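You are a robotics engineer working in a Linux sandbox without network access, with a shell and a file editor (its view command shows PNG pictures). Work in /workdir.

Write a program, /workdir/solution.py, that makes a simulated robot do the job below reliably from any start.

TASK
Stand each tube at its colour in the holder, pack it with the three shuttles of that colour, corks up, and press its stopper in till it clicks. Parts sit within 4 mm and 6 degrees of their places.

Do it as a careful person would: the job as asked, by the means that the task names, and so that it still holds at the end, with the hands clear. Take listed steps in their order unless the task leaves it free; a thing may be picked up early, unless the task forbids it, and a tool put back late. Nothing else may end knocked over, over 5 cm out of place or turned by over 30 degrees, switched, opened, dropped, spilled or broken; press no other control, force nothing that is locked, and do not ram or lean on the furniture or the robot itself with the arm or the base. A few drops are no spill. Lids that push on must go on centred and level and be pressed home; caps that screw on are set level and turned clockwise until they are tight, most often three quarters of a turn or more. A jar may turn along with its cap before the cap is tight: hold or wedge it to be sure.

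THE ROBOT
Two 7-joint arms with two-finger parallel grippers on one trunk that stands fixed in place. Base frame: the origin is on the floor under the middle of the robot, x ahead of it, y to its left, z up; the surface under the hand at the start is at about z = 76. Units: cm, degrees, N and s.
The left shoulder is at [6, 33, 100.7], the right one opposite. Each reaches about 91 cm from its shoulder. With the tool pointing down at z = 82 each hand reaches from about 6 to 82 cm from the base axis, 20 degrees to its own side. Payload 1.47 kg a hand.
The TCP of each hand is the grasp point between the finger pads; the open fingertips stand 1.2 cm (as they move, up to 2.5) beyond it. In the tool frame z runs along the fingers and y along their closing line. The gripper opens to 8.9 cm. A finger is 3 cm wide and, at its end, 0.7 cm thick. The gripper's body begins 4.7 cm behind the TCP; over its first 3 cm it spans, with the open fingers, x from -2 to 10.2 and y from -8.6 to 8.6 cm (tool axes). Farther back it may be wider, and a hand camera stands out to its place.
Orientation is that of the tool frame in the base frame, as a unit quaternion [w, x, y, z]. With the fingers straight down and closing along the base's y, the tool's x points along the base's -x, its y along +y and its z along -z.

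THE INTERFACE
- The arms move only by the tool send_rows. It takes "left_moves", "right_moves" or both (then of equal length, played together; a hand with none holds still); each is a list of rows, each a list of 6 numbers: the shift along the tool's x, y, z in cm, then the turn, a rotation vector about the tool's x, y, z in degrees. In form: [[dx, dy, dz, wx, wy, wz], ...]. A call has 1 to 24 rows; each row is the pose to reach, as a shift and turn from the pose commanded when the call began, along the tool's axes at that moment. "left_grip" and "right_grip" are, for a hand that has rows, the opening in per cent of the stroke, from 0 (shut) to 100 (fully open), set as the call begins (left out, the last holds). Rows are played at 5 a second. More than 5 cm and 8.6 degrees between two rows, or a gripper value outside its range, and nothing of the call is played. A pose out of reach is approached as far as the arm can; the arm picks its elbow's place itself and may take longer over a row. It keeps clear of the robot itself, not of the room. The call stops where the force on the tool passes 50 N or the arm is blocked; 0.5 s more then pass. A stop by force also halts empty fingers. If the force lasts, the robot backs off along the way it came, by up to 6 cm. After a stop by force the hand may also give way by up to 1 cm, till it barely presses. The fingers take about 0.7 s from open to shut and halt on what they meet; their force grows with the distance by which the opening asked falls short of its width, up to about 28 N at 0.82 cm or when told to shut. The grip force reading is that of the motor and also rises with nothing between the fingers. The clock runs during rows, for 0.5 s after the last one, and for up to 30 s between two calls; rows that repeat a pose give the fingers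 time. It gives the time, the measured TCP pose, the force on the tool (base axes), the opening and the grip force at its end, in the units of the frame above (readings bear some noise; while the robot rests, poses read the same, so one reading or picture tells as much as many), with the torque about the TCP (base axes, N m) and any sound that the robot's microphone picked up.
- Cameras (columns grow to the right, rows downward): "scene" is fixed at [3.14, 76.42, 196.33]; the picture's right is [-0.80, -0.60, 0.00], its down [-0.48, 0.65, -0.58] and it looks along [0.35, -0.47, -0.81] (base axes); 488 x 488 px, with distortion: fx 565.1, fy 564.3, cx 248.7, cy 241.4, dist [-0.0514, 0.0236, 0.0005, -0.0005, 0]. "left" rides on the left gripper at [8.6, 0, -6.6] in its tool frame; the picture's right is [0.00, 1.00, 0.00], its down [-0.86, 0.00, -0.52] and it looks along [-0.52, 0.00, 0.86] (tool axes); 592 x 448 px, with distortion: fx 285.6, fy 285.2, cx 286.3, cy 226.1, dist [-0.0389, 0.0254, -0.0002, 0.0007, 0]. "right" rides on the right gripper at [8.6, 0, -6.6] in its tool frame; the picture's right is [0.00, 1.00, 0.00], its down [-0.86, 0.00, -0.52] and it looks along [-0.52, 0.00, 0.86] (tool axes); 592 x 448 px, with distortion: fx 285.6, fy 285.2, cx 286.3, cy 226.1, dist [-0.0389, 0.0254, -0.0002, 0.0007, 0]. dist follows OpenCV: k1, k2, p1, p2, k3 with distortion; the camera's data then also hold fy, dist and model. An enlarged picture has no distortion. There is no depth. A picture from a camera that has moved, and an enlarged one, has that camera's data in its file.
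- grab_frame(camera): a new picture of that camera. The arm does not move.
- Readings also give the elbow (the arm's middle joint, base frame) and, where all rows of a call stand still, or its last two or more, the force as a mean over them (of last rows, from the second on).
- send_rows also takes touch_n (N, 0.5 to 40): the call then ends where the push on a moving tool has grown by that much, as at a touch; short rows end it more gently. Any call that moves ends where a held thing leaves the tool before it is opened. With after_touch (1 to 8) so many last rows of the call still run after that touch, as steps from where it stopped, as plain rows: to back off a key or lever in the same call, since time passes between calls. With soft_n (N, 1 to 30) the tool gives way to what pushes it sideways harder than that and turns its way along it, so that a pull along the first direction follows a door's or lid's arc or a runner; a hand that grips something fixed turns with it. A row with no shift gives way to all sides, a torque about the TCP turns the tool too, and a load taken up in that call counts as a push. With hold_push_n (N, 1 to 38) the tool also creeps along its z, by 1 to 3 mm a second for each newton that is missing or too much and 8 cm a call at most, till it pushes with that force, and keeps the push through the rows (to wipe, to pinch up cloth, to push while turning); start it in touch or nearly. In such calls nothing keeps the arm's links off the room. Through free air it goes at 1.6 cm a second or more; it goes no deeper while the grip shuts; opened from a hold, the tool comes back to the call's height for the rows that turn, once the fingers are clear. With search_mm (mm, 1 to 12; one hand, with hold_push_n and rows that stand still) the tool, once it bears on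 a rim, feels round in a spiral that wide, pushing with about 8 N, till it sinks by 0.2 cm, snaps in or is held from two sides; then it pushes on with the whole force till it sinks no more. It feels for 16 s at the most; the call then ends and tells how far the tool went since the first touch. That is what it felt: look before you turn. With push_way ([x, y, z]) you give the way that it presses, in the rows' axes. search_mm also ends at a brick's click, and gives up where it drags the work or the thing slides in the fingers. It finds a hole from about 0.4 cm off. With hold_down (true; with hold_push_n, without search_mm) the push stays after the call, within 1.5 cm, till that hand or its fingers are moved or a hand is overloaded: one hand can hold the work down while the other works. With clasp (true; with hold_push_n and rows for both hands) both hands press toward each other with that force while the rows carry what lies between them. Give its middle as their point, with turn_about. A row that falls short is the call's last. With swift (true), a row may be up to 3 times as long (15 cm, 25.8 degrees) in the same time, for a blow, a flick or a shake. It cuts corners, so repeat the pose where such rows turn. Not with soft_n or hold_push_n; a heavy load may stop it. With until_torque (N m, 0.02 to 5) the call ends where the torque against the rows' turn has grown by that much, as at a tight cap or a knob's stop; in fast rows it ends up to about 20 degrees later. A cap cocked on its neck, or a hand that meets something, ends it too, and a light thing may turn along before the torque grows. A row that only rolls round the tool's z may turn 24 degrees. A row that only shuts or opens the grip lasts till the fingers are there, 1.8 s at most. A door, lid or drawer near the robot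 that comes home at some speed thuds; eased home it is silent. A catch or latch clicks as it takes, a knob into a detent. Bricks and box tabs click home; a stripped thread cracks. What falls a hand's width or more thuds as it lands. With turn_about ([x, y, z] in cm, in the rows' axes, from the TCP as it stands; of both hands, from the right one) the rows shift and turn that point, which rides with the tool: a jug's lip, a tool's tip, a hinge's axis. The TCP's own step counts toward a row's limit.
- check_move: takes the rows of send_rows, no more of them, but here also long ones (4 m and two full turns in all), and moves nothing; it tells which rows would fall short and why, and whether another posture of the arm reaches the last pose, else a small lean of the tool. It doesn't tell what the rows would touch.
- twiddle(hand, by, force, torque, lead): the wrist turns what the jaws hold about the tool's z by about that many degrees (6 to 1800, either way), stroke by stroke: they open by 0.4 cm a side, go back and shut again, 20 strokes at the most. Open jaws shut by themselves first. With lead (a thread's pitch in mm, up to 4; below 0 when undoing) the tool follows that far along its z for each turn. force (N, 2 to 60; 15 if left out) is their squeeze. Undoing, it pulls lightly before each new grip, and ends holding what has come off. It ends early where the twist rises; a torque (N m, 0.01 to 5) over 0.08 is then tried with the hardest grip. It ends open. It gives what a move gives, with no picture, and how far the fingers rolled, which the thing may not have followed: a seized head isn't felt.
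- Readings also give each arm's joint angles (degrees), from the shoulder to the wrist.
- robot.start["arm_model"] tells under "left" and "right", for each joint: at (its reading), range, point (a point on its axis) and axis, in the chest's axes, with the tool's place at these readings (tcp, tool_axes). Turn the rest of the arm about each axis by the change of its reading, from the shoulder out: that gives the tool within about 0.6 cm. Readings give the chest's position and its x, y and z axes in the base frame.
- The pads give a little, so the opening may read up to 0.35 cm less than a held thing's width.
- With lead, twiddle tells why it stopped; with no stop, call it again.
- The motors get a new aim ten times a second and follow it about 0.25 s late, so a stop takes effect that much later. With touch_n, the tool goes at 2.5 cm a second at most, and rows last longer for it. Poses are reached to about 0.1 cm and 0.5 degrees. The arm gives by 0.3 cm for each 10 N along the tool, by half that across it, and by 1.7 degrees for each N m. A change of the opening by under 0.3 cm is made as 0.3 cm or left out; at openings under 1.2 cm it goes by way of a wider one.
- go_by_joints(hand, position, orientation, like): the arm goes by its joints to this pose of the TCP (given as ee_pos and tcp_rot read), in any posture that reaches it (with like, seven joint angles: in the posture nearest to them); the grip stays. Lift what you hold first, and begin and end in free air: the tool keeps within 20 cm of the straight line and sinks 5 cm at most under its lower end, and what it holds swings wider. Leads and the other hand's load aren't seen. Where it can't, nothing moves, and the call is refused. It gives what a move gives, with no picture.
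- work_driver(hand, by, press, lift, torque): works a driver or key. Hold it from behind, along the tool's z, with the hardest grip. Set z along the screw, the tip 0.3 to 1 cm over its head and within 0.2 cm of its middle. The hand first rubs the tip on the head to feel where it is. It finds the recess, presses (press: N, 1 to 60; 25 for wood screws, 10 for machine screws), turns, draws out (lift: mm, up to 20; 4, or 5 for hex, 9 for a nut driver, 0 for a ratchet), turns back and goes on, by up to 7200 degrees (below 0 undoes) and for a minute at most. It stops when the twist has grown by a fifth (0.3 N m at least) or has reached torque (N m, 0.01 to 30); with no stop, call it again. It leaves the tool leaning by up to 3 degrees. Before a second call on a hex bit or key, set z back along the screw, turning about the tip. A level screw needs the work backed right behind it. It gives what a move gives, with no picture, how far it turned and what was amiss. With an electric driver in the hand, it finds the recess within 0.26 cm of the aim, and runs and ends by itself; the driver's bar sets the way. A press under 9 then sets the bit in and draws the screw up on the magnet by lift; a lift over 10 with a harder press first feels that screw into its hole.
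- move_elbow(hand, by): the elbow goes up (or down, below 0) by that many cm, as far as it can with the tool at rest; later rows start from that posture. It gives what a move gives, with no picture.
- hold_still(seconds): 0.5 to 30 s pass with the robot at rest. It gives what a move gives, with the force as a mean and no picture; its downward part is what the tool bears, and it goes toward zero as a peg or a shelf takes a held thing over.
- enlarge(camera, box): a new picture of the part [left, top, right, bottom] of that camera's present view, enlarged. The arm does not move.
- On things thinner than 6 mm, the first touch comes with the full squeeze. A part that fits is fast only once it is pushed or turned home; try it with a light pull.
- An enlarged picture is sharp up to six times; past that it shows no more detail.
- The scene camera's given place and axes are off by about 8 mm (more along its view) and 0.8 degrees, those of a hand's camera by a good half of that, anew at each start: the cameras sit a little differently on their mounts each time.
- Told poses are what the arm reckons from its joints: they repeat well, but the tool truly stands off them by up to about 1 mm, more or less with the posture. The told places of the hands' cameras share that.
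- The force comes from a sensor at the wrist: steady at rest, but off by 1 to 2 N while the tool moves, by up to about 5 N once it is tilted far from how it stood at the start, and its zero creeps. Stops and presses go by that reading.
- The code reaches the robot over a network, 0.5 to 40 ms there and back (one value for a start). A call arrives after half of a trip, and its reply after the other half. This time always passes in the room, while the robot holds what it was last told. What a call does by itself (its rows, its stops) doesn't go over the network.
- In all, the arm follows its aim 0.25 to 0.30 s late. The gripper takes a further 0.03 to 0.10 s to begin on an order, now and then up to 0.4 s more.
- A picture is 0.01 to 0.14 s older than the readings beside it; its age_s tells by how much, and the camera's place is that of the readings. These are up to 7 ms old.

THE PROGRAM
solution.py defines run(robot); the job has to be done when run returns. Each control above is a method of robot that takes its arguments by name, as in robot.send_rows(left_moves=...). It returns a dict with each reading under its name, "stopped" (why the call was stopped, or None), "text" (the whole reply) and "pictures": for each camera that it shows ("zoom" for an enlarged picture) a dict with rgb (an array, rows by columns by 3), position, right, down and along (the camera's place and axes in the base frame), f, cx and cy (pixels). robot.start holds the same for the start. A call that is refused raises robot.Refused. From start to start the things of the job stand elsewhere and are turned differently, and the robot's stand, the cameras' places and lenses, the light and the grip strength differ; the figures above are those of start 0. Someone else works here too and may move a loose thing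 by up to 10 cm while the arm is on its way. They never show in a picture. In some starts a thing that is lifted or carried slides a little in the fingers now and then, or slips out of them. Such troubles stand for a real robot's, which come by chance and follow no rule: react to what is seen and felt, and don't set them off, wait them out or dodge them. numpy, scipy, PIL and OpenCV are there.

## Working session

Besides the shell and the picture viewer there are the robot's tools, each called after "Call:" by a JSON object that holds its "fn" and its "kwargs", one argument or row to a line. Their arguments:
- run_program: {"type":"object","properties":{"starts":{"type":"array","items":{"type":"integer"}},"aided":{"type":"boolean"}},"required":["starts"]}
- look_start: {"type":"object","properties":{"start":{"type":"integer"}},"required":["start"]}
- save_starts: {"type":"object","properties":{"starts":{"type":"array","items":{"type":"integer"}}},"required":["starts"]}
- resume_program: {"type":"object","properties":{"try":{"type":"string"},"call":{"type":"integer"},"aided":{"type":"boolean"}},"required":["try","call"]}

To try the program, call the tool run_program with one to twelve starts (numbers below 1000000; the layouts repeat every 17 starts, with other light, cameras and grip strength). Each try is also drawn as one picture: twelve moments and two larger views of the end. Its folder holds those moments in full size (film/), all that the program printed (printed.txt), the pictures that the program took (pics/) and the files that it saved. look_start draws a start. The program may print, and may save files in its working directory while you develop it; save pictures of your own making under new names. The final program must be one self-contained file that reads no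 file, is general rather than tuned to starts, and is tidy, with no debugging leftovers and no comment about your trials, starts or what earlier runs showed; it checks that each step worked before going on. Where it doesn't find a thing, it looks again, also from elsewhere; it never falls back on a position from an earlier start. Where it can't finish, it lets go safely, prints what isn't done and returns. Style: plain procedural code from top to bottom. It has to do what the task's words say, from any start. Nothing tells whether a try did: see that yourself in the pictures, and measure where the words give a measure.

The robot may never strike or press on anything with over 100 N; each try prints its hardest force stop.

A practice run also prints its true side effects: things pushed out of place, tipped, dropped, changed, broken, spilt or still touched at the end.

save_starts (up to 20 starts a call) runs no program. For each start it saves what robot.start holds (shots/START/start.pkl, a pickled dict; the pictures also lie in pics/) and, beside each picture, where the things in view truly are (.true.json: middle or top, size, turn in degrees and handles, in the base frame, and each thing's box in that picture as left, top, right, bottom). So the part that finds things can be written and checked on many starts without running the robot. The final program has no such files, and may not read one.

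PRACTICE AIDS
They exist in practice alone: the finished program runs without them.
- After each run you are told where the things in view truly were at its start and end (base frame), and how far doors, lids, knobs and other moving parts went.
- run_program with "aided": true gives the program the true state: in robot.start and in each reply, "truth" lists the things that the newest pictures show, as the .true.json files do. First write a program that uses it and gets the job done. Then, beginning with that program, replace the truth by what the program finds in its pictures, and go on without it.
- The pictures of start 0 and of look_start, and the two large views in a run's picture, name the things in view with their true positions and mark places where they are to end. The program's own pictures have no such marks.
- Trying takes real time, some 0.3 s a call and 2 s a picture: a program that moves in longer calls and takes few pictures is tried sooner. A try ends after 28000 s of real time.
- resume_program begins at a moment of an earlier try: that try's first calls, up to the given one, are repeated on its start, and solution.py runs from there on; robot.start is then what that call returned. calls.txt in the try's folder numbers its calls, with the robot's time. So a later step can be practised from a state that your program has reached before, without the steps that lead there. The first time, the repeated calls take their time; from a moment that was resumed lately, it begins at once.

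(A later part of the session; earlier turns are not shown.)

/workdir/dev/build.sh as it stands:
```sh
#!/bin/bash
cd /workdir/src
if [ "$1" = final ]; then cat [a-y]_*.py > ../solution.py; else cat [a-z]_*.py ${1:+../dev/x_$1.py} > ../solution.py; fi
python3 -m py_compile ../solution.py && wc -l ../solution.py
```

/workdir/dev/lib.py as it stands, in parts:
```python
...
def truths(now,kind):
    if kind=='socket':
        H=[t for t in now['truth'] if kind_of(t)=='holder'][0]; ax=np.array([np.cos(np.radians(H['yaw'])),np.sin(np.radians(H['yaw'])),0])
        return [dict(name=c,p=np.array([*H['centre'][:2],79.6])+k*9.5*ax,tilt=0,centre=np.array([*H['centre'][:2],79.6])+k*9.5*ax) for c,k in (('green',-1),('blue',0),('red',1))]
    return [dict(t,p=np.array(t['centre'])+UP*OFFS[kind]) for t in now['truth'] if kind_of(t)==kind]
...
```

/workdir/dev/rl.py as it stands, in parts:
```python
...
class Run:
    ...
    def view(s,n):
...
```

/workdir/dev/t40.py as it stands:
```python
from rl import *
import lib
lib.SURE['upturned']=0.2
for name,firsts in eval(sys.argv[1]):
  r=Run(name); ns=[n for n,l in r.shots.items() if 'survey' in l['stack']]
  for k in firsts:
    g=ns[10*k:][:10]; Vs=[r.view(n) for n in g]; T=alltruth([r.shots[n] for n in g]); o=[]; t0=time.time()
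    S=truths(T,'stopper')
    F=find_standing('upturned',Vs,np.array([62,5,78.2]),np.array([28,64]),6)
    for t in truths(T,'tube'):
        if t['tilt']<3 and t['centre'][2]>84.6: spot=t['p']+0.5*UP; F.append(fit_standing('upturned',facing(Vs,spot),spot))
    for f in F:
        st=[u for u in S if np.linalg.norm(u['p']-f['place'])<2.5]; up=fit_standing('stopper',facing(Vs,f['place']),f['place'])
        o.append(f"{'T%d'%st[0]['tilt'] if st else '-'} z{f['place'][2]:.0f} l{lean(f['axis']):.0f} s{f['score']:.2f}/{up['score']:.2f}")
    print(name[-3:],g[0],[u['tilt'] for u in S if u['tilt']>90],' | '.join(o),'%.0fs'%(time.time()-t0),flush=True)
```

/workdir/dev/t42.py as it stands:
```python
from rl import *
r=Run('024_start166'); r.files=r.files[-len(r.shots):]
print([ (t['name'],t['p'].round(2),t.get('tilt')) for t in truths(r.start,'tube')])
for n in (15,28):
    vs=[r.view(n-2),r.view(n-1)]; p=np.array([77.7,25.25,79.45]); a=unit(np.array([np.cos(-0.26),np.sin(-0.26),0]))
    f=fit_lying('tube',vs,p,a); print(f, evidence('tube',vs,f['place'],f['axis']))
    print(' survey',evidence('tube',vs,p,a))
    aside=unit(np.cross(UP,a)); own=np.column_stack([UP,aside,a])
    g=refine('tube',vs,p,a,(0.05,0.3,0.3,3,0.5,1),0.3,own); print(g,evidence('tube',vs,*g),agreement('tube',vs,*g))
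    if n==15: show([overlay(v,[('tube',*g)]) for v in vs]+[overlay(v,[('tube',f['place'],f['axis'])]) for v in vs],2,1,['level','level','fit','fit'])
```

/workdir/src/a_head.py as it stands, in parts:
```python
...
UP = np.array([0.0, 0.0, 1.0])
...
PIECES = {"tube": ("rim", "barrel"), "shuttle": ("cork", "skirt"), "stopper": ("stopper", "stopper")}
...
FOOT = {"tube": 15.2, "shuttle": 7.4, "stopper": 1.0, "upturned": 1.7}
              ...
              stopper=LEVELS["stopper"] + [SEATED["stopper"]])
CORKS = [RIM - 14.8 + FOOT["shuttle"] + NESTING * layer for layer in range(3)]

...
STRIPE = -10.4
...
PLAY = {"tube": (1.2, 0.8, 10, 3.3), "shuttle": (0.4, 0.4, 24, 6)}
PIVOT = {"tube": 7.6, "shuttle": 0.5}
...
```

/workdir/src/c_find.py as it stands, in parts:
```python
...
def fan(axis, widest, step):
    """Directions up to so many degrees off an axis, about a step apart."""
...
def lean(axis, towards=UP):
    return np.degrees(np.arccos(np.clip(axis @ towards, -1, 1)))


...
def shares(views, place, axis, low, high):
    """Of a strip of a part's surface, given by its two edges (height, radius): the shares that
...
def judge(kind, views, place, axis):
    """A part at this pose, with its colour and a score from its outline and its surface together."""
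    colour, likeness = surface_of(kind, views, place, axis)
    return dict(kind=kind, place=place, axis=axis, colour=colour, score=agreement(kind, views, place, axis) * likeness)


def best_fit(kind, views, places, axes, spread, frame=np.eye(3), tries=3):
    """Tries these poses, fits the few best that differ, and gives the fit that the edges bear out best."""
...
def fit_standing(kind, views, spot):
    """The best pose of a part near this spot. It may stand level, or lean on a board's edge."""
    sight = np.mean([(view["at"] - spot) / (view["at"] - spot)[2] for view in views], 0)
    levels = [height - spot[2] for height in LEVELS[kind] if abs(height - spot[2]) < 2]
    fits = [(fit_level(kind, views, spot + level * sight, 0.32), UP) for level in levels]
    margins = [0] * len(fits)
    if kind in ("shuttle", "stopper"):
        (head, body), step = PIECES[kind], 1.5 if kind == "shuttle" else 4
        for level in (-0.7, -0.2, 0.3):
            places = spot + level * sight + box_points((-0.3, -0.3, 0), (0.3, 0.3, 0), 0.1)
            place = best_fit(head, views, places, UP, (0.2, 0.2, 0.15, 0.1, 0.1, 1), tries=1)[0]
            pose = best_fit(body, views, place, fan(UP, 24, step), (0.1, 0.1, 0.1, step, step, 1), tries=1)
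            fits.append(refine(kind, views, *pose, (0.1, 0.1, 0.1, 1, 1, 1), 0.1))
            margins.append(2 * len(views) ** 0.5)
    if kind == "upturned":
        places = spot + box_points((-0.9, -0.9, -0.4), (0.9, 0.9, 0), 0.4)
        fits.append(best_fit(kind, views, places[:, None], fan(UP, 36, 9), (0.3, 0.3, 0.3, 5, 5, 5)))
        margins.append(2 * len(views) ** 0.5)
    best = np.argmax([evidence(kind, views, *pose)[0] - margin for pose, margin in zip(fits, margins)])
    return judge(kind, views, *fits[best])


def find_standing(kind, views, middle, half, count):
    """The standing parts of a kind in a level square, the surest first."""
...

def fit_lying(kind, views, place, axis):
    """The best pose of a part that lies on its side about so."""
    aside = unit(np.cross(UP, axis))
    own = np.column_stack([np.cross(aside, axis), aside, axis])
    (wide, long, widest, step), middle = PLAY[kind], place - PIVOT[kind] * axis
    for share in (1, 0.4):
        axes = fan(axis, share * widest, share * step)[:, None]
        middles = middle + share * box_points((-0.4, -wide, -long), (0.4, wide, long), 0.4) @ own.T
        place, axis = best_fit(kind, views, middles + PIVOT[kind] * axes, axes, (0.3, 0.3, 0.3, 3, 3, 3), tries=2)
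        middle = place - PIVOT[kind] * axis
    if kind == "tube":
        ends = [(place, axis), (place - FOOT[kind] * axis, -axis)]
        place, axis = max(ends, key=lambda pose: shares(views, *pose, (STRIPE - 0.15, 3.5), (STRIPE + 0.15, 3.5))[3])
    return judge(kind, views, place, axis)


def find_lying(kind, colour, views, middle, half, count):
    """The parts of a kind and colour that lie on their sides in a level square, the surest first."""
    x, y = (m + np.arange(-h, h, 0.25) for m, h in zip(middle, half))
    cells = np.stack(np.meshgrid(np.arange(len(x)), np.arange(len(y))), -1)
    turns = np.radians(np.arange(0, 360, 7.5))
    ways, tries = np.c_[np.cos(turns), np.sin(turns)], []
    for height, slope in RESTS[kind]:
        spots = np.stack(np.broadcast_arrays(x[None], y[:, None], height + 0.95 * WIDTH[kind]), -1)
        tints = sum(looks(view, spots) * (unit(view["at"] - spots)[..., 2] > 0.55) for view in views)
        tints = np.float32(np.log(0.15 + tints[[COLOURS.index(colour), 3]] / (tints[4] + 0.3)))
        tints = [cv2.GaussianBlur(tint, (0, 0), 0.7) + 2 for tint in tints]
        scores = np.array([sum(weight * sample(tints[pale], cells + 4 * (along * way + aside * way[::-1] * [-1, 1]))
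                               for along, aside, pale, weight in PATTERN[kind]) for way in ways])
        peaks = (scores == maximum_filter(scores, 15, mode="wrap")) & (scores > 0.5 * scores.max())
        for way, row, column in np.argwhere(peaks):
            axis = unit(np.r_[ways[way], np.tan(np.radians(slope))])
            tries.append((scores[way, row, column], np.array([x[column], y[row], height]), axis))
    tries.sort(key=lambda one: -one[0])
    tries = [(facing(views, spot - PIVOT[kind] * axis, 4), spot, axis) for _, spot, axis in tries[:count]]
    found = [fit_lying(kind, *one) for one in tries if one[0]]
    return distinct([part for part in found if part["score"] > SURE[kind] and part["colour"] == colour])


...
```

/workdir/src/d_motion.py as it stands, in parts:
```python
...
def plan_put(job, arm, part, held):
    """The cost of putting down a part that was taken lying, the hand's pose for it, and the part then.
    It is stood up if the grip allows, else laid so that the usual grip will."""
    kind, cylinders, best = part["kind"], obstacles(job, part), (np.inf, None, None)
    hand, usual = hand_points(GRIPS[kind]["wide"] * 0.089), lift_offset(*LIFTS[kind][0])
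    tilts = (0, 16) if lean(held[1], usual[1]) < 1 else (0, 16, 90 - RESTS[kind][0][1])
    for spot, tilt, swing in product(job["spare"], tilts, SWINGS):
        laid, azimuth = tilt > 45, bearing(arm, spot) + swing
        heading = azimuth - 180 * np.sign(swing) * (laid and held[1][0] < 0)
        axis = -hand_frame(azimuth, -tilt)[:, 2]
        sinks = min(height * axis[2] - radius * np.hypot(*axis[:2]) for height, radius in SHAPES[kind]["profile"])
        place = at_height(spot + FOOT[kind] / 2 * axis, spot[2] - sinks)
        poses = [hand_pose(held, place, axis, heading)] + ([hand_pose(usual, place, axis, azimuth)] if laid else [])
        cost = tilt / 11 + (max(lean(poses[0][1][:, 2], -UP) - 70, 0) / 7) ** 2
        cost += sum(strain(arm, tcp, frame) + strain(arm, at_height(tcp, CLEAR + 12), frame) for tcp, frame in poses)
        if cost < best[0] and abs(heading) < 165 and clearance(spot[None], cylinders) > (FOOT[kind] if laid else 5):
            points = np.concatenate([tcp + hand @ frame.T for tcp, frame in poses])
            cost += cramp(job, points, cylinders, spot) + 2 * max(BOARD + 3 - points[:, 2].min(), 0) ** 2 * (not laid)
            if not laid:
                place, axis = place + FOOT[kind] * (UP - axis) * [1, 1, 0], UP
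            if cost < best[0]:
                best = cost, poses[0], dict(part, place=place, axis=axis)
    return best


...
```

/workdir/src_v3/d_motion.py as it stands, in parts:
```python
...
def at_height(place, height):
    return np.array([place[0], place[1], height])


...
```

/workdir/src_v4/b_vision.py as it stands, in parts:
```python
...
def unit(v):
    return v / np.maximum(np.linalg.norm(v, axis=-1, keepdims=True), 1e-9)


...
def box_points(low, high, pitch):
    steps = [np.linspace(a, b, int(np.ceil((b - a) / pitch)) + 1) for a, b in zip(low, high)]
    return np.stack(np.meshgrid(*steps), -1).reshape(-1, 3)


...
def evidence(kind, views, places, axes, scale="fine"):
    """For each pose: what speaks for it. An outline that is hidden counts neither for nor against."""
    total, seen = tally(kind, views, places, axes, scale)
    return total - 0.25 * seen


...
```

View /workdir/view/a.png

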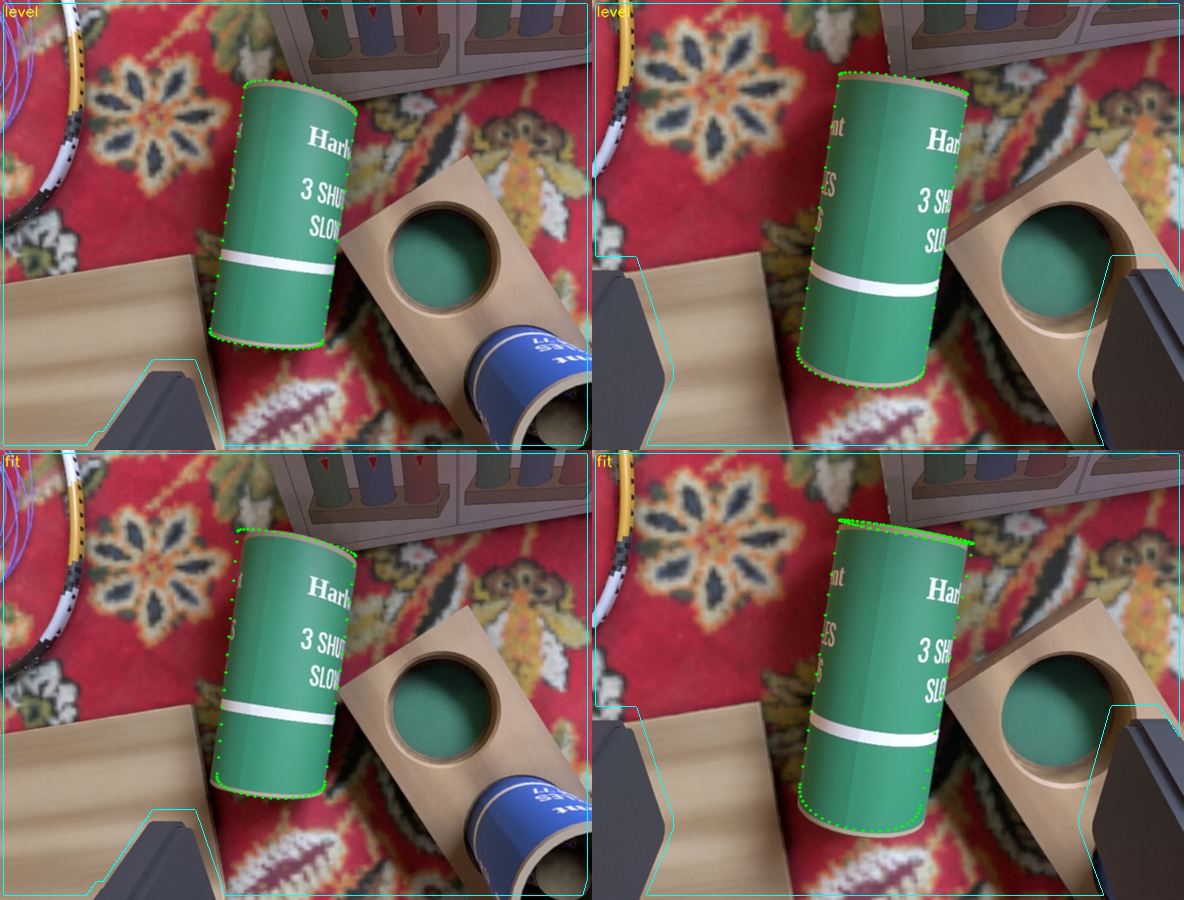

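```bash
cd /workdir; python3 - <<'E'
import re
p='src/c_find.py'; s=open(p).read()
old=s[s.index("def fit_lying("):s.index("def find_lying(")]
new='''def fit_lying(kind, views, place, axis):
    """The best pose of a part that lies on its side about so: at this height and slope, or freely."""
    aside = unit(np.cross(UP, axis))
    own = np.column_stack([np.cross(aside, axis), aside, axis])
    (wide, long, widest, step), fits = PLAY[kind], []
    for rise in (0, 1):
        pose = place, axis
        for share in (1, 0.4):
            axes = fan(pose[1], share * widest, share * step)
            axes = axes[abs(axes[:, 2] - pose[1][2]) < rise + np.radians(share * step) / 2][:, None]
            steps = box_points((-0.4 * rise, -wide, -long), (0.4 * rise, wide, long), 0.4)
            places = pose[0] + PIVOT[kind] * (axes - pose[1]) + share * steps @ own.T
            pose = best_fit(kind, views, places, axes, (0.3, 0.3, 0.3, 3, 3, 3), tries=2)
        fits.append(pose)
    place, axis = max(fits, key=lambda pose: evidence(kind, views, *pose)[0])
    if kind == "tube":
        ends = [(place, axis), (place - FOOT[kind] * axis, -axis)]
        place, axis = max(ends, key=lambda pose: shares(views, *pose, (STRIPE - 0.15, 3.5), (STRIPE + 0.15, 3.5))[3])
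    return judge(kind, views, place, axis)


'''
s=s.replace(old,new); open(p,'w').write(s)
E
cd dev; ./build.sh final; head -30 lib.py; time python3 t42.py; ls t3[0-9].py t40.py; head -20 t34.py; head -20 ly.py
```

```text
1318 ../solution.py
import sys,time
from data import *
for f in sorted(x[:-3] for x in os.listdir('/workdir/src') if x[0] in 'abcdefgh' and x.endswith('.py')):
    if os.path.exists(f'/workdir/src/{f}.py'): exec(compile(open(f'/workdir/src/{f}.py').read(),f+'.py','exec'))
np.set_printoptions(precision=2,suppress=True,linewidth=200)
def tool(now,h):
    w,x,y,z=now[h+'_tcp_rot']; return np.array(now[h+'_ee_pos']),Rotation.from_quat([x,y,z,w]).as_matrix(),now[h+'_opening']
def V(l,X): return make_view(l['pic'],X[l['cam']],*tool(l['now'],l['cam']))
def overlay(v,items,s=1,mask=True):
    im=cv2.resize((255*(v['rgb']/255.)**0.8).astype(np.uint8),None,fx=s,fy=s,interpolation=cv2.INTER_CUBIC)
    if mask:
        e=cv2.resize(np.float32(v['sees']>100),None,fx=s,fy=s,interpolation=cv2.INTER_NEAREST); im[cv2.Canny((e*255).astype(np.uint8),50,100)>0]=(0,255,255)
    for it in items:
        kind,p,a=it[:3]
        P,T,W=outline(kind,v,np.array(p,float)[None],np.array(a,float)[None],1)
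        for u,w in zip(project(v,P[0]),W[0]):
            if w>0: cv2.circle(im,tuple(np.round(((u+0.5)*s-0.5)*16).astype(int)),14,it[3] if len(it)>3 else (0,255,0),-1,cv2.LINE_AA,4)
    return im
def crop(im,v,p,r,s=1,size=300):
    u=(project(v,np.array(p,float))+0.5)*s-0.5; k=r*v['focal'][0]/max((np.array(p)-v['at'])@v['axes'][:,2],1)*s; z=size/2/k
    return cv2.warpAffine(im,np.array([[z,0,size/2-z*u[0]],[0,z,size/2-z*u[1]]]),(size,size),flags=cv2.INTER_AREA)
OFFS={'tube':7.6,'shuttle':3.05,'stopper':-0.1}
def kind_of(t):
    n=t['name']; return 'holder' if 'holder' in n else 'stopper' if 'stopper' in n else 'shuttle' if 'shuttle' in n and 'band' in n else 'tube' if 'short' in n else None
def truths(now,kind):
    if kind=='socket':
        H=[t for t in now['truth'] if kind_of(t)=='holder'][0]; ax=np.array([np.cos(np.radians(H['yaw'])),np.sin(np.radians(H['yaw'])),0])
        return [dict(name=c,p=np.array([*H['centre'][:2],79.6])+k*9.5*ax,tilt=0,centre=np.array([*H['centre'][:2],79.6])+k*9.5*ax) for c,k in (('green',-1),('blue',0),('red',1))]
    return [dict(t,p=np.array(t['centre'])+UP*OFFS[kind]) for t in now['truth'] if kind_of(t)==kind]
def alltruth(L):
[('short green tube', array([70.3, 27.2, 87. ]), 90), ('short blue tube', array([58.4, 12.8, 92.4]), 0), ('short red tube', array([50.1,  8.5, 92.4]), 0)]
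{'kind': 'tube', 'place': array([77.7 , 25.26, 79.42]), 'axis': array([ 0.97, -0.24,  0.  ]), 'colour': 'green', 'score': 0.7486929747856086} [59.16]
 survey [37.41]
(array([77.69, 25.23, 79.44]), array([ 0.97, -0.25,  0.  ])) [59.08] 0.7480156763575292
{'kind': 'tube', 'place': array([77.68, 25.24, 79.39]), 'axis': array([ 0.97, -0.25,  0.  ]), 'colour': 'green', 'score': 0.745890400366414} [58.85]
 survey [34.82]
(array([77.67, 25.21, 79.44]), array([ 0.97, -0.25,  0.  ])) [58.47] 0.7425920009004767
t30.py
t31.py
t32.py
t33.py
t34.py
t35.py
t36.py
t37.py
t38.py
t39.py
t40.py
from lib import *
import iksim
rng=np.random.default_rng(0)
def est(arm,tcp,frame):
    along, out = frame[:, 2], wrist_of(arm, tcp, frame)
    far = np.linalg.norm(out)
    if not 22<far<63.3: return None
    slope = np.arcsin(out[2] / far) - np.arccos((346 + far ** 2) / (70.2 * far)) - 0.22
    return slope
for h in ['left']:
    print(iksim.fkj(h,np.array([0,-30,0,135,0,55,0.]))[:2])
    E=[]
    for i in range(25):
        q=np.array([rng.uniform(-40,40),rng.uniform(-30,40),0,rng.uniform(50,135),rng.uniform(-170,170),rng.uniform(15,100),rng.uniform(-170,170)])
        P,A,J,El=iksim.fkj(h,q); arm=dict(hand=h)
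        fore=J[3:,4]; 
        out=wrist_of(arm,P,A); far=np.linalg.norm(out)
        if not 22<far<63.3: continue
        slope = np.arcsin(out[2] / far) - np.arccos((346 + far ** 2) / (70.2 * far)) - 0.22
        ahead=unit(out*[1,1,0]); f=np.cos(slope)*ahead+np.sin(slope)*UP; down=np.sin(slope)*ahead-np.cos(slope)*UP; lat=np.cross(UP,ahead); al=A[:,2]
from rl import *
import functools
def scenes():
    for name in [f'018_start{s}' for s in range(150,158)]+['017_start140','015_start127']:
        r=Run(name); ns=[n for n,l in r.shots.items() if 'survey' in l['stack']]
        ns=ns[10:20] if name!='015_start127' else list(range(99,109))
        T=alltruth([r.shots[n] for n in ns[::-1]])
        yield name,[r.view(n) for n in ns],T
def colour_of(t): return [c for c in COLOURS if c in t['name']][0]
real	0m2.891s
user	0m2.831s
sys	0m0.274s
```

```bash
cd /workdir/dev; grep -l "find_lying" t*.py; cat $(grep -l "find_lying" t*.py | tail -1)
```

```text
t32.py
t33.py
import lib
from ly import *
lib.SURE.update(tube=0.2,shuttle=0.2)
for name,Vs,T in list(scenes())[int(sys.argv[1])::2]:
    o=[]
    for t in truths(T,'tube'):
        if t['tilt']<3: Vs=[blot_out(v,'tube',t['p'],UP) for v in Vs]
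    for kind in ('tube','shuttle'):
        for c in COLOURS:
            L=[t for t in truths(T,kind) if t['tilt']>45 and colour_of(t)==c]
            if not L: continue
            t0=time.time(); R=find_lying(kind,c,Vs,np.array([58,10]),np.array([34,75]),14); dt=time.time()-t0
            used=set()
            for t in L:
                d=[np.linalg.norm((p['place']-(7.6 if kind=='tube' else 3.05)*p['axis']-t['centre'])) for p in R]
                k=[i for i,x in enumerate(d) if x<(2 if kind=='tube' else 1.3)]; used|=set(k)
                o.append(f"{c[0]}{kind[0]}:"+(f"e{d[k[0]]:.2f} dt{lean(R[k[0]]['axis'])-t['tilt']:.0f} s{R[k[0]]['score']:.2f}" if k else 'X'+str(t['centre'])+str(t['tilt'])))
            o+=[f"F{p['score']:.2f}" for i,p in enumerate(R) if i not in used]
    print(name[-3:],' | '.join(o),'%.1fs'%dt,flush=True)
```

```bash
cd /workdir/dev; python3 state.py 020_start166 019_start160 020_start167 020_start162 020_start163
```

```text
1388 ../solution.py
020_start166 779 1196.4 s move_elbow {'red': 3, 'green': 0, 'blue': 2} ['red', 'blue'] set()
019_start160 1155 1686.8 s send_rows {'red': 3, 'green': 3, 'blue': 3} ['red', 'green', 'blue'] {'green', 'red'}
020_start167 988 1426.6 s move_elbow {'red': 3, 'green': 3, 'blue': 3} ['red', 'green', 'blue'] {'green', 'red'}
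020_start162 760 1153.6 s send_rows {'red': 3, 'green': 2, 'blue': 2} ['red', 'green', 'blue'] set()
020_start163 898 1354.9 s send_rows {'red': 3, 'green': 2, 'blue': 2} ['red', 'green', 'blue'] set()
```

Call:
{"fn": "resume_program", "kwargs": {
  "try": "020_start166",
  "call": 779,
  "aided": true
}}

```text
start 166: the program ran to its end; ended at 1532 s after 204 calls; force stops 0; side effects: none; picture: runs/025_start166/film.png
truly, at the start (base frame, cm): tube holder middle [58.4, 12.9, 77.8], turned -153.0 degrees; short green tube middle [64.7, 38.5, 84.4], turned -86.0 degrees; green-band shuttle middle [55.7, -7.7, 81.1], turned 91.0 degrees; green-band shuttle middle [63.9, -23.1, 81.1], turned 91.0 degrees; green-band shuttle middle [71.5, -15.1, 81.1], turned 91.0 degrees; short blue tube middle [63.6, 57.4, 84.4], turned -86.0 degrees; blue-band shuttle middle [53.4, -16.1, 81.1], turned 12.0 degrees; blue-band shuttle middle [63.5, -7.5, 81.1], turned 91.0 degrees; blue-band shuttle middle [73.2, -23.8, 81.1], turned -171.0 degrees; short red tube middle [64.2, 48.0, 84.4], turned -86.0 degrees; red-band shuttle middle [55.1, -27.0, 81.1], turned -164.0 degrees; red-band shuttle middle [63.7, -15.3, 81.1], turned 91.0 degrees; red-band shuttle middle [71.3, -7.3, 81.1], turned 91.0 degrees; white tube stopper middle [54.9, 56.9, 78.0], turned 94.0 degrees; white tube stopper middle [50.7, 47.0, 77.9], turned -60.0 degrees; white tube stopper middle [55.0, 35.3, 78.0], turned -81.0 degrees
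truly, at the end (base frame, cm): tube holder middle [58.4, 12.9, 77.8], turned -153.0 degrees; short green tube middle [49.6, -16.6, 84.1], turned 25.0 degrees; green-band shuttle middle [55.7, -7.1, 81.1], turned 111.0 degrees; green-band shuttle middle [63.9, -23.1, 81.1], turned 91.0 degrees; green-band shuttle middle [71.5, -15.1, 81.1], turned 91.0 degrees; short blue tube middle [58.4, 12.8, 84.8], turned -131.0 degrees; blue-band shuttle middle [58.4, 12.8, 81.9], turned 56.0 degrees; blue-band shuttle middle [58.4, 12.8, 84.4], turned 87.0 degrees; blue-band shuttle middle [55.8, -7.0, 83.6], turned -75.0 degrees; short red tube middle [50.1, 8.5, 84.8], turned -153.0 degrees; red-band shuttle middle [50.1, 8.5, 81.9], turned -101.0 degrees; red-band shuttle middle [50.1, 8.6, 84.4], turned 82.0 degrees; red-band shuttle middle [50.1, 8.6, 86.9], turned 121.0 degrees; white tube stopper middle [54.9, 56.9, 78.0], turned 94.0 degrees; white tube stopper middle [50.7, 47.0, 77.9], turned -60.0 degrees; white tube stopper middle [47.1, 32.1, 77.2], turned 95.0 degrees
7
["the tube isn't where it was", "the tube isn't where it was", "the tube isn't where it was"]
```

```bash
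cd /workdir/dev; cut -c1-200 ../runs/025_start166/out.txt | grep -v "<shuttle\|<stopper" | head -50
```

```text
[8 t1206 p2] >> clear_hands
[14 t1213 p2] >> survey
[30 t1228 p7] calibrate -> [ 0.38  0.25  1.26 -0.01 -0.    0.  ]
[46 t1244 p12] calibrate -> [ 0.01 -0.11 -0.76  0.01  0.01 -0.  ]
[46 t1244 p12] world 94.6s {'green': array([66.93, 17.18, 79.6 ]), 'blue': array([58.4, 12.9, 79.6]), 'red': array([49.94,  8.59, 79.6 ])} 
      <tube red [49.94  8.59 92.4 ] lean 0.0 s0.70> 
      <tube blue [58.4 12.9 92.4] lean 0.0 s0.70> 
      <tube green [77.68 25.25 79.43] lean 90.2 s0.65> 
      <upturned None [47.14 31.98 77.7 ] lean 0.0 s0.63>
[46 t1244 p12] >> lift_fallen <tube green [77.68 25.25 79.43] lean 90.2 s0.65>
[46 t1244 p12] plan_lift -> [left, [11.3  0.   4.6] p110.0 r0.0, -38.27, [[ 51.74 -16.51  80.78], M], <tube green [ 51.37 -16.61  92.38] lean 0.0 s0.65>]
[54 t1283 p14] plan_lift -> [left, [11.3  0.   4.6] p110.0 r0.0, -38.18, [[ 51.74 -16.51  80.78], M], <tube green [ 51.37 -16.61  92.38] lean 0.0 s0.65>]
[89 t1339 p15] >> stand_tube <tube green [ 51.37 -16.61  92.38] lean 0.0 s0.65> green
[89 t1339 p15] >> pick_up <tube green [ 51.37 -16.61  92.38] lean 0.0 s0.65> [66.93 17.18 79.6 ]
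[89 t1339 p15] plan_grip -> [left, [ 0.34  0.   -0.73] p25.0 r0.0, -47.56]
[96 t1348 p17] find_standing tube -> []
[96 t1348 p17] SETBACK the tube isn't where it was
[96 t1348 p17] setback: the tube isn't where it was
[96 t1348 p17] >> clear_hands
[105 t1362 p17] >> survey
[137 t1391 p27] world 93.7s {'green': array([66.92, 17.17, 79.61]), 'blue': array([58.4, 12.9, 79.6]), 'red': array([49.94,  8.59, 79.6 ])} 
      <tube red [49.94  8.59 92.4 ] lean 0.0 s0.70> 
      <tube blue [58.4 12.9 92.4] lean 0.0 s0.70> 
      <tube green [ 48.03 -16.63  91.21] lean 0.0 s0.46> 
      <upturned None [47.16 32.03 77.7 ] lean 0.0 s0.66>
[137 t1391 p27] >> stand_tube <tube green [ 48.03 -16.63  91.21] lean 0.0 s0.46> green
[137 t1391 p27] >> pick_up <tube green [ 48.03 -16.63  91.21] lean 0.0 s0.46> [66.92 17.17 79.61]
[137 t1391 p27] plan_grip -> [left, [ 0.27  0.   -0.75] p20.0 r0.0, -49.74]
[145 t1432 p29] find_standing tube -> []
[145 t1432 p29] SETBACK the tube isn't where it was
[145 t1432 p29] setback: the tube isn't where it was
[145 t1432 p29] >> clear_hands
[153 t1444 p29] >> survey
[188 t1479 p39] world 93.1s {'green': array([66.93, 17.15, 79.59]), 'blue': array([58.4, 12.9, 79.6]), 'red': array([49.94,  8.59, 79.6 ])} 
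      <tube red [49.94  8.59 92.4 ] lean 0.0 s0.70> 
      <tube blue [58.4 12.9 92.4] lean 0.0 s0.70> 
      <tube green [ 48.13 -16.72  91.23] lean 0.0 s0.46> 
      <upturned None [47.13 31.97 77.66] lean 0.0 s0.65> 
[188 t1479 p39] >> stand_tube <tube green [ 48.13 -16.72  91.23] lean 0.0 s0.46> green
[188 t1479 p39] >> pick_up <tube green [ 48.13 -16.72  91.23] lean 0.0 s0.46> [66.93 17.15 79.59]
[188 t1479 p39] plan_grip -> [left, [ 0.27  0.   -0.75] p20.0 r0.0, -49.72]
[196 t1520 p41] find_standing tube -> []
[196 t1520 p41] SETBACK the tube isn't where it was
[196 t1520 p41] setback: the tube isn't where it was
[196 t1520 p41] >> clear_hands
```

View /workdir/runs/025_start166/film.png

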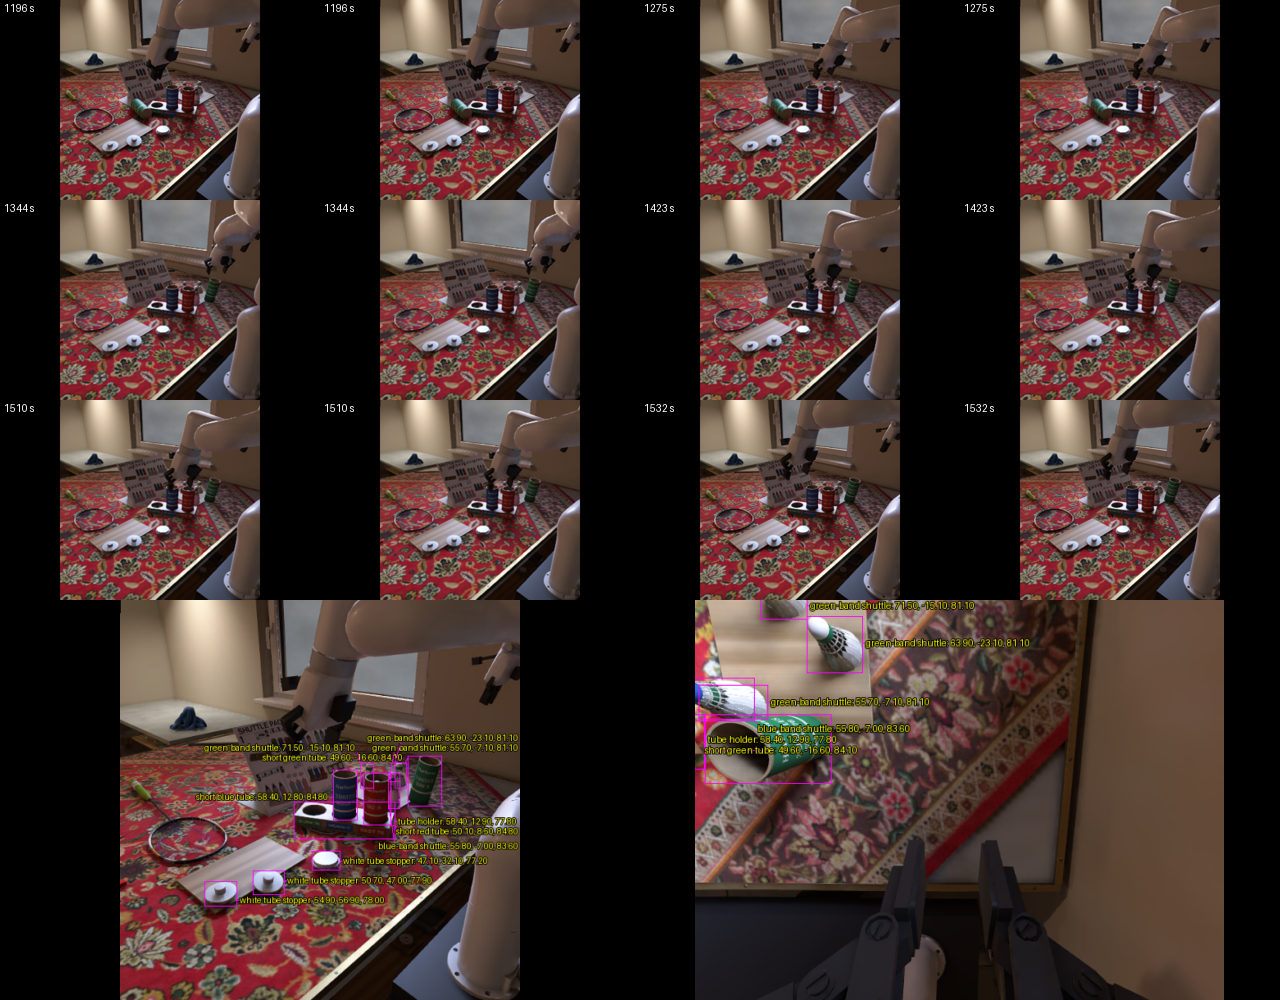

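```bash
cd /workdir; python3 - <<'E'
p='src/c_find.py'; s=open(p).read()
s=s.replace('''    if kind in ("shuttle", "stopper"):
        (head, body), step = PIECES[kind], 1.5 if kind == "shuttle" else 4
''','''    if kind in PIECES:
        (head, body), (widest, step) = PIECES[kind], LEANS[kind]
''').replace("fan(UP, 24, step), (0.1, 0.1, 0.1, step, step, 1)","fan(UP, widest, step), (0.1, 0.1, 0.1, step, step, 1)")
open(p,'w').write(s)
p='src/a_head.py'; s=open(p).read()
s=s.replace('''CORKS = [''','''LEANS = {"tube": (12, 1), "shuttle": (24, 1.5), "stopper": (24, 4)}
CORKS = [''')
open(p,'w').write(s)
p='src/d_motion.py'; s=open(p).read()
s=s.replace("place = at_height(spot + FOOT[kind] / 2 * axis, spot[2] - sinks)","place = at_height(spot + FOOT[kind] / (1 + laid) * axis, spot[2] - sinks)")
open(p,'w').write(s)
E
cd dev; grep -l "find_standing" t*.py; cat > t43.py <<'E'
from rl import *
r=Run('025_start166')
print([ (t['name'],t['centre'],t.get('tilt')) for t in truths(r.shots[29]['now'],'tube')])
for ns in ([16,17],[28,29]):
    vs=[r.view(n) for n in ns]; p=np.array([48.03,-16.63,91.21])
    print(find_standing('tube',vs,p,1.5,2),fit_standing('tube',vs,p))
vs=[r.view(n) for n in range(18,28)]
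t=time.time(); print(*find_standing('tube',vs,np.array([62,5,92.0]),np.array([28,64]),5),sep='\n'); print(time.time()-t)
E
python3 t43.py
```

```text
t10.py
t11.py
t16.py
t17.py
t40.py
[('short green tube', [49.6, -16.6, 84.1], 10), ('short blue tube', [58.4, 12.8, 84.8], 0), ('short red tube', [50.1, 8.5, 84.8], 0)]
[{'kind': 'tube', 'place': array([ 48.15, -16.67,  91.54]), 'axis': array([-0.14, -0.02,  0.99]), 'colour': 'green', 'score': 0.5527166479349014}] {'kind': 'tube', 'place': array([ 48.15, -16.68,  91.56]), 'axis': array([-0.15, -0.02,  0.99]), 'colour': 'green', 'score': 0.5709044529603158}
[{'kind': 'tube', 'place': array([ 48.11, -16.69,  91.61]), 'axis': array([-0.18, -0.  ,  0.98]), 'colour': 'green', 'score': 0.6482144054232221}] {'kind': 'tube', 'place': array([ 48.09, -16.68,  91.6 ]), 'axis': array([-0.18, -0.  ,  0.98]), 'colour': 'green', 'score': 0.6614031999242659}
{'kind': 'tube', 'place': array([58.41, 12.8 , 92.41]), 'axis': array([0., 0., 1.]), 'colour': 'blue', 'score': 0.7152396512261638}
{'kind': 'tube', 'place': array([50.02,  8.46, 92.35]), 'axis': array([-0.01, -0.03,  1.  ]), 'colour': 'red', 'score': 0.7111006433176088}
{'kind': 'tube', 'place': array([ 48.19, -16.82,  91.31]), 'axis': array([-0.19, -0.03,  0.98]), 'colour': 'green', 'score': 0.6213621630431838}
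5.4635090827941895
```

```bash
cd /workdir; python3 - <<'E'
p='src/c_find.py'; s=open(p).read()
s=s.replace('''        (head, body), (widest, step) = PIECES[kind], LEANS[kind]
''','''        (head, body), (least, widest, step) = PIECES[kind], LEANS[kind]
        axes = fan(UP, widest, step)
        axes = axes[lean(axes) >= least]
''').replace("fan(UP, widest, step), (0.1, 0.1, 0.1, step, step, 1)","axes, (0.1, 0.1, 0.1, step, step, 1)")
open(p,'w').write(s)
p='src/a_head.py'; s=open(p).read()
s=s.replace('''LEANS = {"tube": (12, 1), "shuttle": (24, 1.5), "stopper": (24, 4)}''','''LEANS = {"tube": (6, 12, 1), "shuttle": (0, 24, 1.5), "stopper": (0, 24, 4)}''')
open(p,'w').write(s)
E
cd dev; python3 t43.py;  python3 state.py 020_start166 019_start160 020_start167 020_start162 020_start163
```

```text
[('short green tube', [49.6, -16.6, 84.1], 10), ('short blue tube', [58.4, 12.8, 84.8], 0), ('short red tube', [50.1, 8.5, 84.8], 0)]
[{'kind': 'tube', 'place': array([ 48.15, -16.67,  91.54]), 'axis': array([-0.14, -0.02,  0.99]), 'colour': 'green', 'score': 0.5527166479349014}] {'kind': 'tube', 'place': array([ 48.15, -16.68,  91.56]), 'axis': array([-0.15, -0.02,  0.99]), 'colour': 'green', 'score': 0.5709044529603158}
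[{'kind': 'tube', 'place': array([ 48.11, -16.69,  91.61]), 'axis': array([-0.18, -0.  ,  0.98]), 'colour': 'green', 'score': 0.6482144054232221}] {'kind': 'tube', 'place': array([ 48.09, -16.68,  91.6 ]), 'axis': array([-0.18, -0.  ,  0.98]), 'colour': 'green', 'score': 0.6614031999242659}
{'kind': 'tube', 'place': array([58.41, 12.8 , 92.41]), 'axis': array([0., 0., 1.]), 'colour': 'blue', 'score': 0.7152396512261638}
{'kind': 'tube', 'place': array([50.01,  8.48, 92.38]), 'axis': array([0., 0., 1.]), 'colour': 'red', 'score': 0.6942613797289701}
{'kind': 'tube', 'place': array([ 48.19, -16.82,  91.31]), 'axis': array([-0.19, -0.03,  0.98]), 'colour': 'green', 'score': 0.6213621630431838}
5.336403846740723
1391 ../solution.py
020_start166 779 1196.4 s move_elbow {'red': 3, 'green': 0, 'blue': 2} ['red', 'blue'] set()
019_start160 1155 1686.8 s send_rows {'red': 3, 'green': 3, 'blue': 3} ['red', 'green', 'blue'] {'green', 'red'}
020_start167 988 1426.6 s move_elbow {'red': 3, 'green': 3, 'blue': 3} ['red', 'green', 'blue'] {'green', 'red'}
020_start162 760 1153.6 s send_rows {'red': 3, 'green': 2, 'blue': 2} ['red', 'green', 'blue'] set()
020_start163 898 1354.9 s send_rows {'red': 3, 'green': 2, 'blue': 2} ['red', 'green', 'blue'] set()
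```

Call:
{"fn": "resume_program", "kwargs": {
  "try": "020_start166",
  "call": 779,
  "aided": true
}}

```text
start 166: the program ran to its end; ended at 1761 s after 404 calls; force stops 1, the hardest at 61 N; side effects: none; picture: runs/026_start166/film.png
truly, at the start (base frame, cm): tube holder middle [58.4, 12.9, 77.8], turned -153.0 degrees; short green tube middle [64.7, 38.5, 84.4], turned -86.0 degrees; green-band shuttle middle [55.7, -7.7, 81.1], turned 91.0 degrees; green-band shuttle middle [63.9, -23.1, 81.1], turned 91.0 degrees; green-band shuttle middle [71.5, -15.1, 81.1], turned 91.0 degrees; short blue tube middle [63.6, 57.4, 84.4], turned -86.0 degrees; blue-band shuttle middle [53.4, -16.1, 81.1], turned 12.0 degrees; blue-band shuttle middle [63.5, -7.5, 81.1], turned 91.0 degrees; blue-band shuttle middle [73.2, -23.8, 81.1], turned -171.0 degrees; short red tube middle [64.2, 48.0, 84.4], turned -86.0 degrees; red-band shuttle middle [55.1, -27.0, 81.1], turned -164.0 degrees; red-band shuttle middle [63.7, -15.3, 81.1], turned 91.0 degrees; red-band shuttle middle [71.3, -7.3, 81.1], turned 91.0 degrees; white tube stopper middle [54.9, 56.9, 78.0], turned 94.0 degrees; white tube stopper middle [50.7, 47.0, 77.9], turned -60.0 degrees; white tube stopper middle [55.0, 35.3, 78.0], turned -81.0 degrees
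truly, at the end (base frame, cm): tube holder middle [58.4, 12.9, 77.8], turned -153.0 degrees; short green tube middle [66.7, 17.3, 84.8], turned 57.0 degrees; green-band shuttle middle [66.6, 17.3, 86.9], turned 98.0 degrees; green-band shuttle middle [66.7, 17.3, 84.4], turned 81.0 degrees; short blue tube middle [58.5, 12.8, 84.8], turned -131.0 degrees; blue-band shuttle middle [58.4, 12.8, 84.4], turned 87.0 degrees; blue-band shuttle middle [58.4, 12.8, 86.9], turned -89.0 degrees; short red tube middle [50.0, 8.6, 84.8], turned -153.0 degrees; red-band shuttle middle [50.1, 8.6, 81.9], turned -100.0 degrees; red-band shuttle middle [50.0, 8.6, 84.4], turned 83.0 degrees; red-band shuttle middle [50.1, 8.7, 86.9], turned 122.0 degrees; white tube stopper middle [66.7, 17.3, 92.9], turned 17.0 degrees; white tube stopper middle [50.0, 8.6, 92.9], turned -105.0 degrees; white tube stopper middle [47.1, 32.1, 77.2], turned 95.0 degrees; tube board middle [59.9, 47.7, 76.4], turned -86.0 degrees
14
["the shuttle isn't where it w", 'stopped in row 4 (left hand)', 'the arm fell short of its ai', 'the arm fell short of its ai', 'the arm fell short of its ai']
```

```bash
cd /workdir/dev; cut -c1-260 ../runs/026_start166/out.txt | grep -n "lift\|SETBACK\|STOP\|upturned\|heard" | head -50
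```

```text
15:      <upturned None [47.26 31.83 77.69] lean 0.0 s0.62>
16:[46 t1245 p12] >> lift_fallen <tube green [77.68 25.25 79.49] lean 89.9 s0.65>
17:[46 t1245 p12] plan_lift -> [left, [11.3  0.   4.6] p110.0 r0.0, -38.35, [[ 53.78 -16.01  80.78], M], <tube green [ 53.4  -16.1   92.38] lean 0.0 s0.65>]
18:[53 t1283 p14] plan_lift -> [left, [11.3  0.   4.6] p110.0 r0.0, -38.14, [[ 53.78 -16.01  80.78], M], <tube green [ 53.4  -16.1   92.38] lean 0.0 s0.65>]
44:[172 t1448 p36] ['heard: thud']
59:[228 t1522 p48] SETBACK the shuttle isn't where it was
70:      <upturned None [47.16 32.04 77.72] lean 0.0 s0.67>
88:[331 t1673 p72] ['heard: snap']
98:[368 t1715 p79] ['heard: snap']
100:[380 t1729 p80] >> lift_fallen <upturned None [47.16 32.04 77.72] lean 0.0 s0.67>
101:[380 t1729 p80] plan_lift -> [right, [-0.6  0.   1.1] p60.0 r0.0, 12.00, [[ 55.1  -27.    82.72], M], <stopper None [ 55.1 -27.   77.8] lean 0.0 s0.67>]
102:[389 t1741 p81] STOP stopped in row 4 (left hand): the force on the tool passed its limit at 61 N (the readings are from after the stop) (hand on the other arm); the commanded pose is now the measured one
103:[389 t1741 p81] SETBACK stopped in row 4 (left hand): the force on the tool passed its limit at 61 N (the readings are from after the stop) (hand on the other arm); the commanded pose is now the measured one
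106:[390 t1742 p81] SETBACK the arm fell short of its aim
109:[397 t1752 p81] SETBACK the arm fell short of its aim
112:[398 t1754 p81] SETBACK the arm fell short of its aim
```

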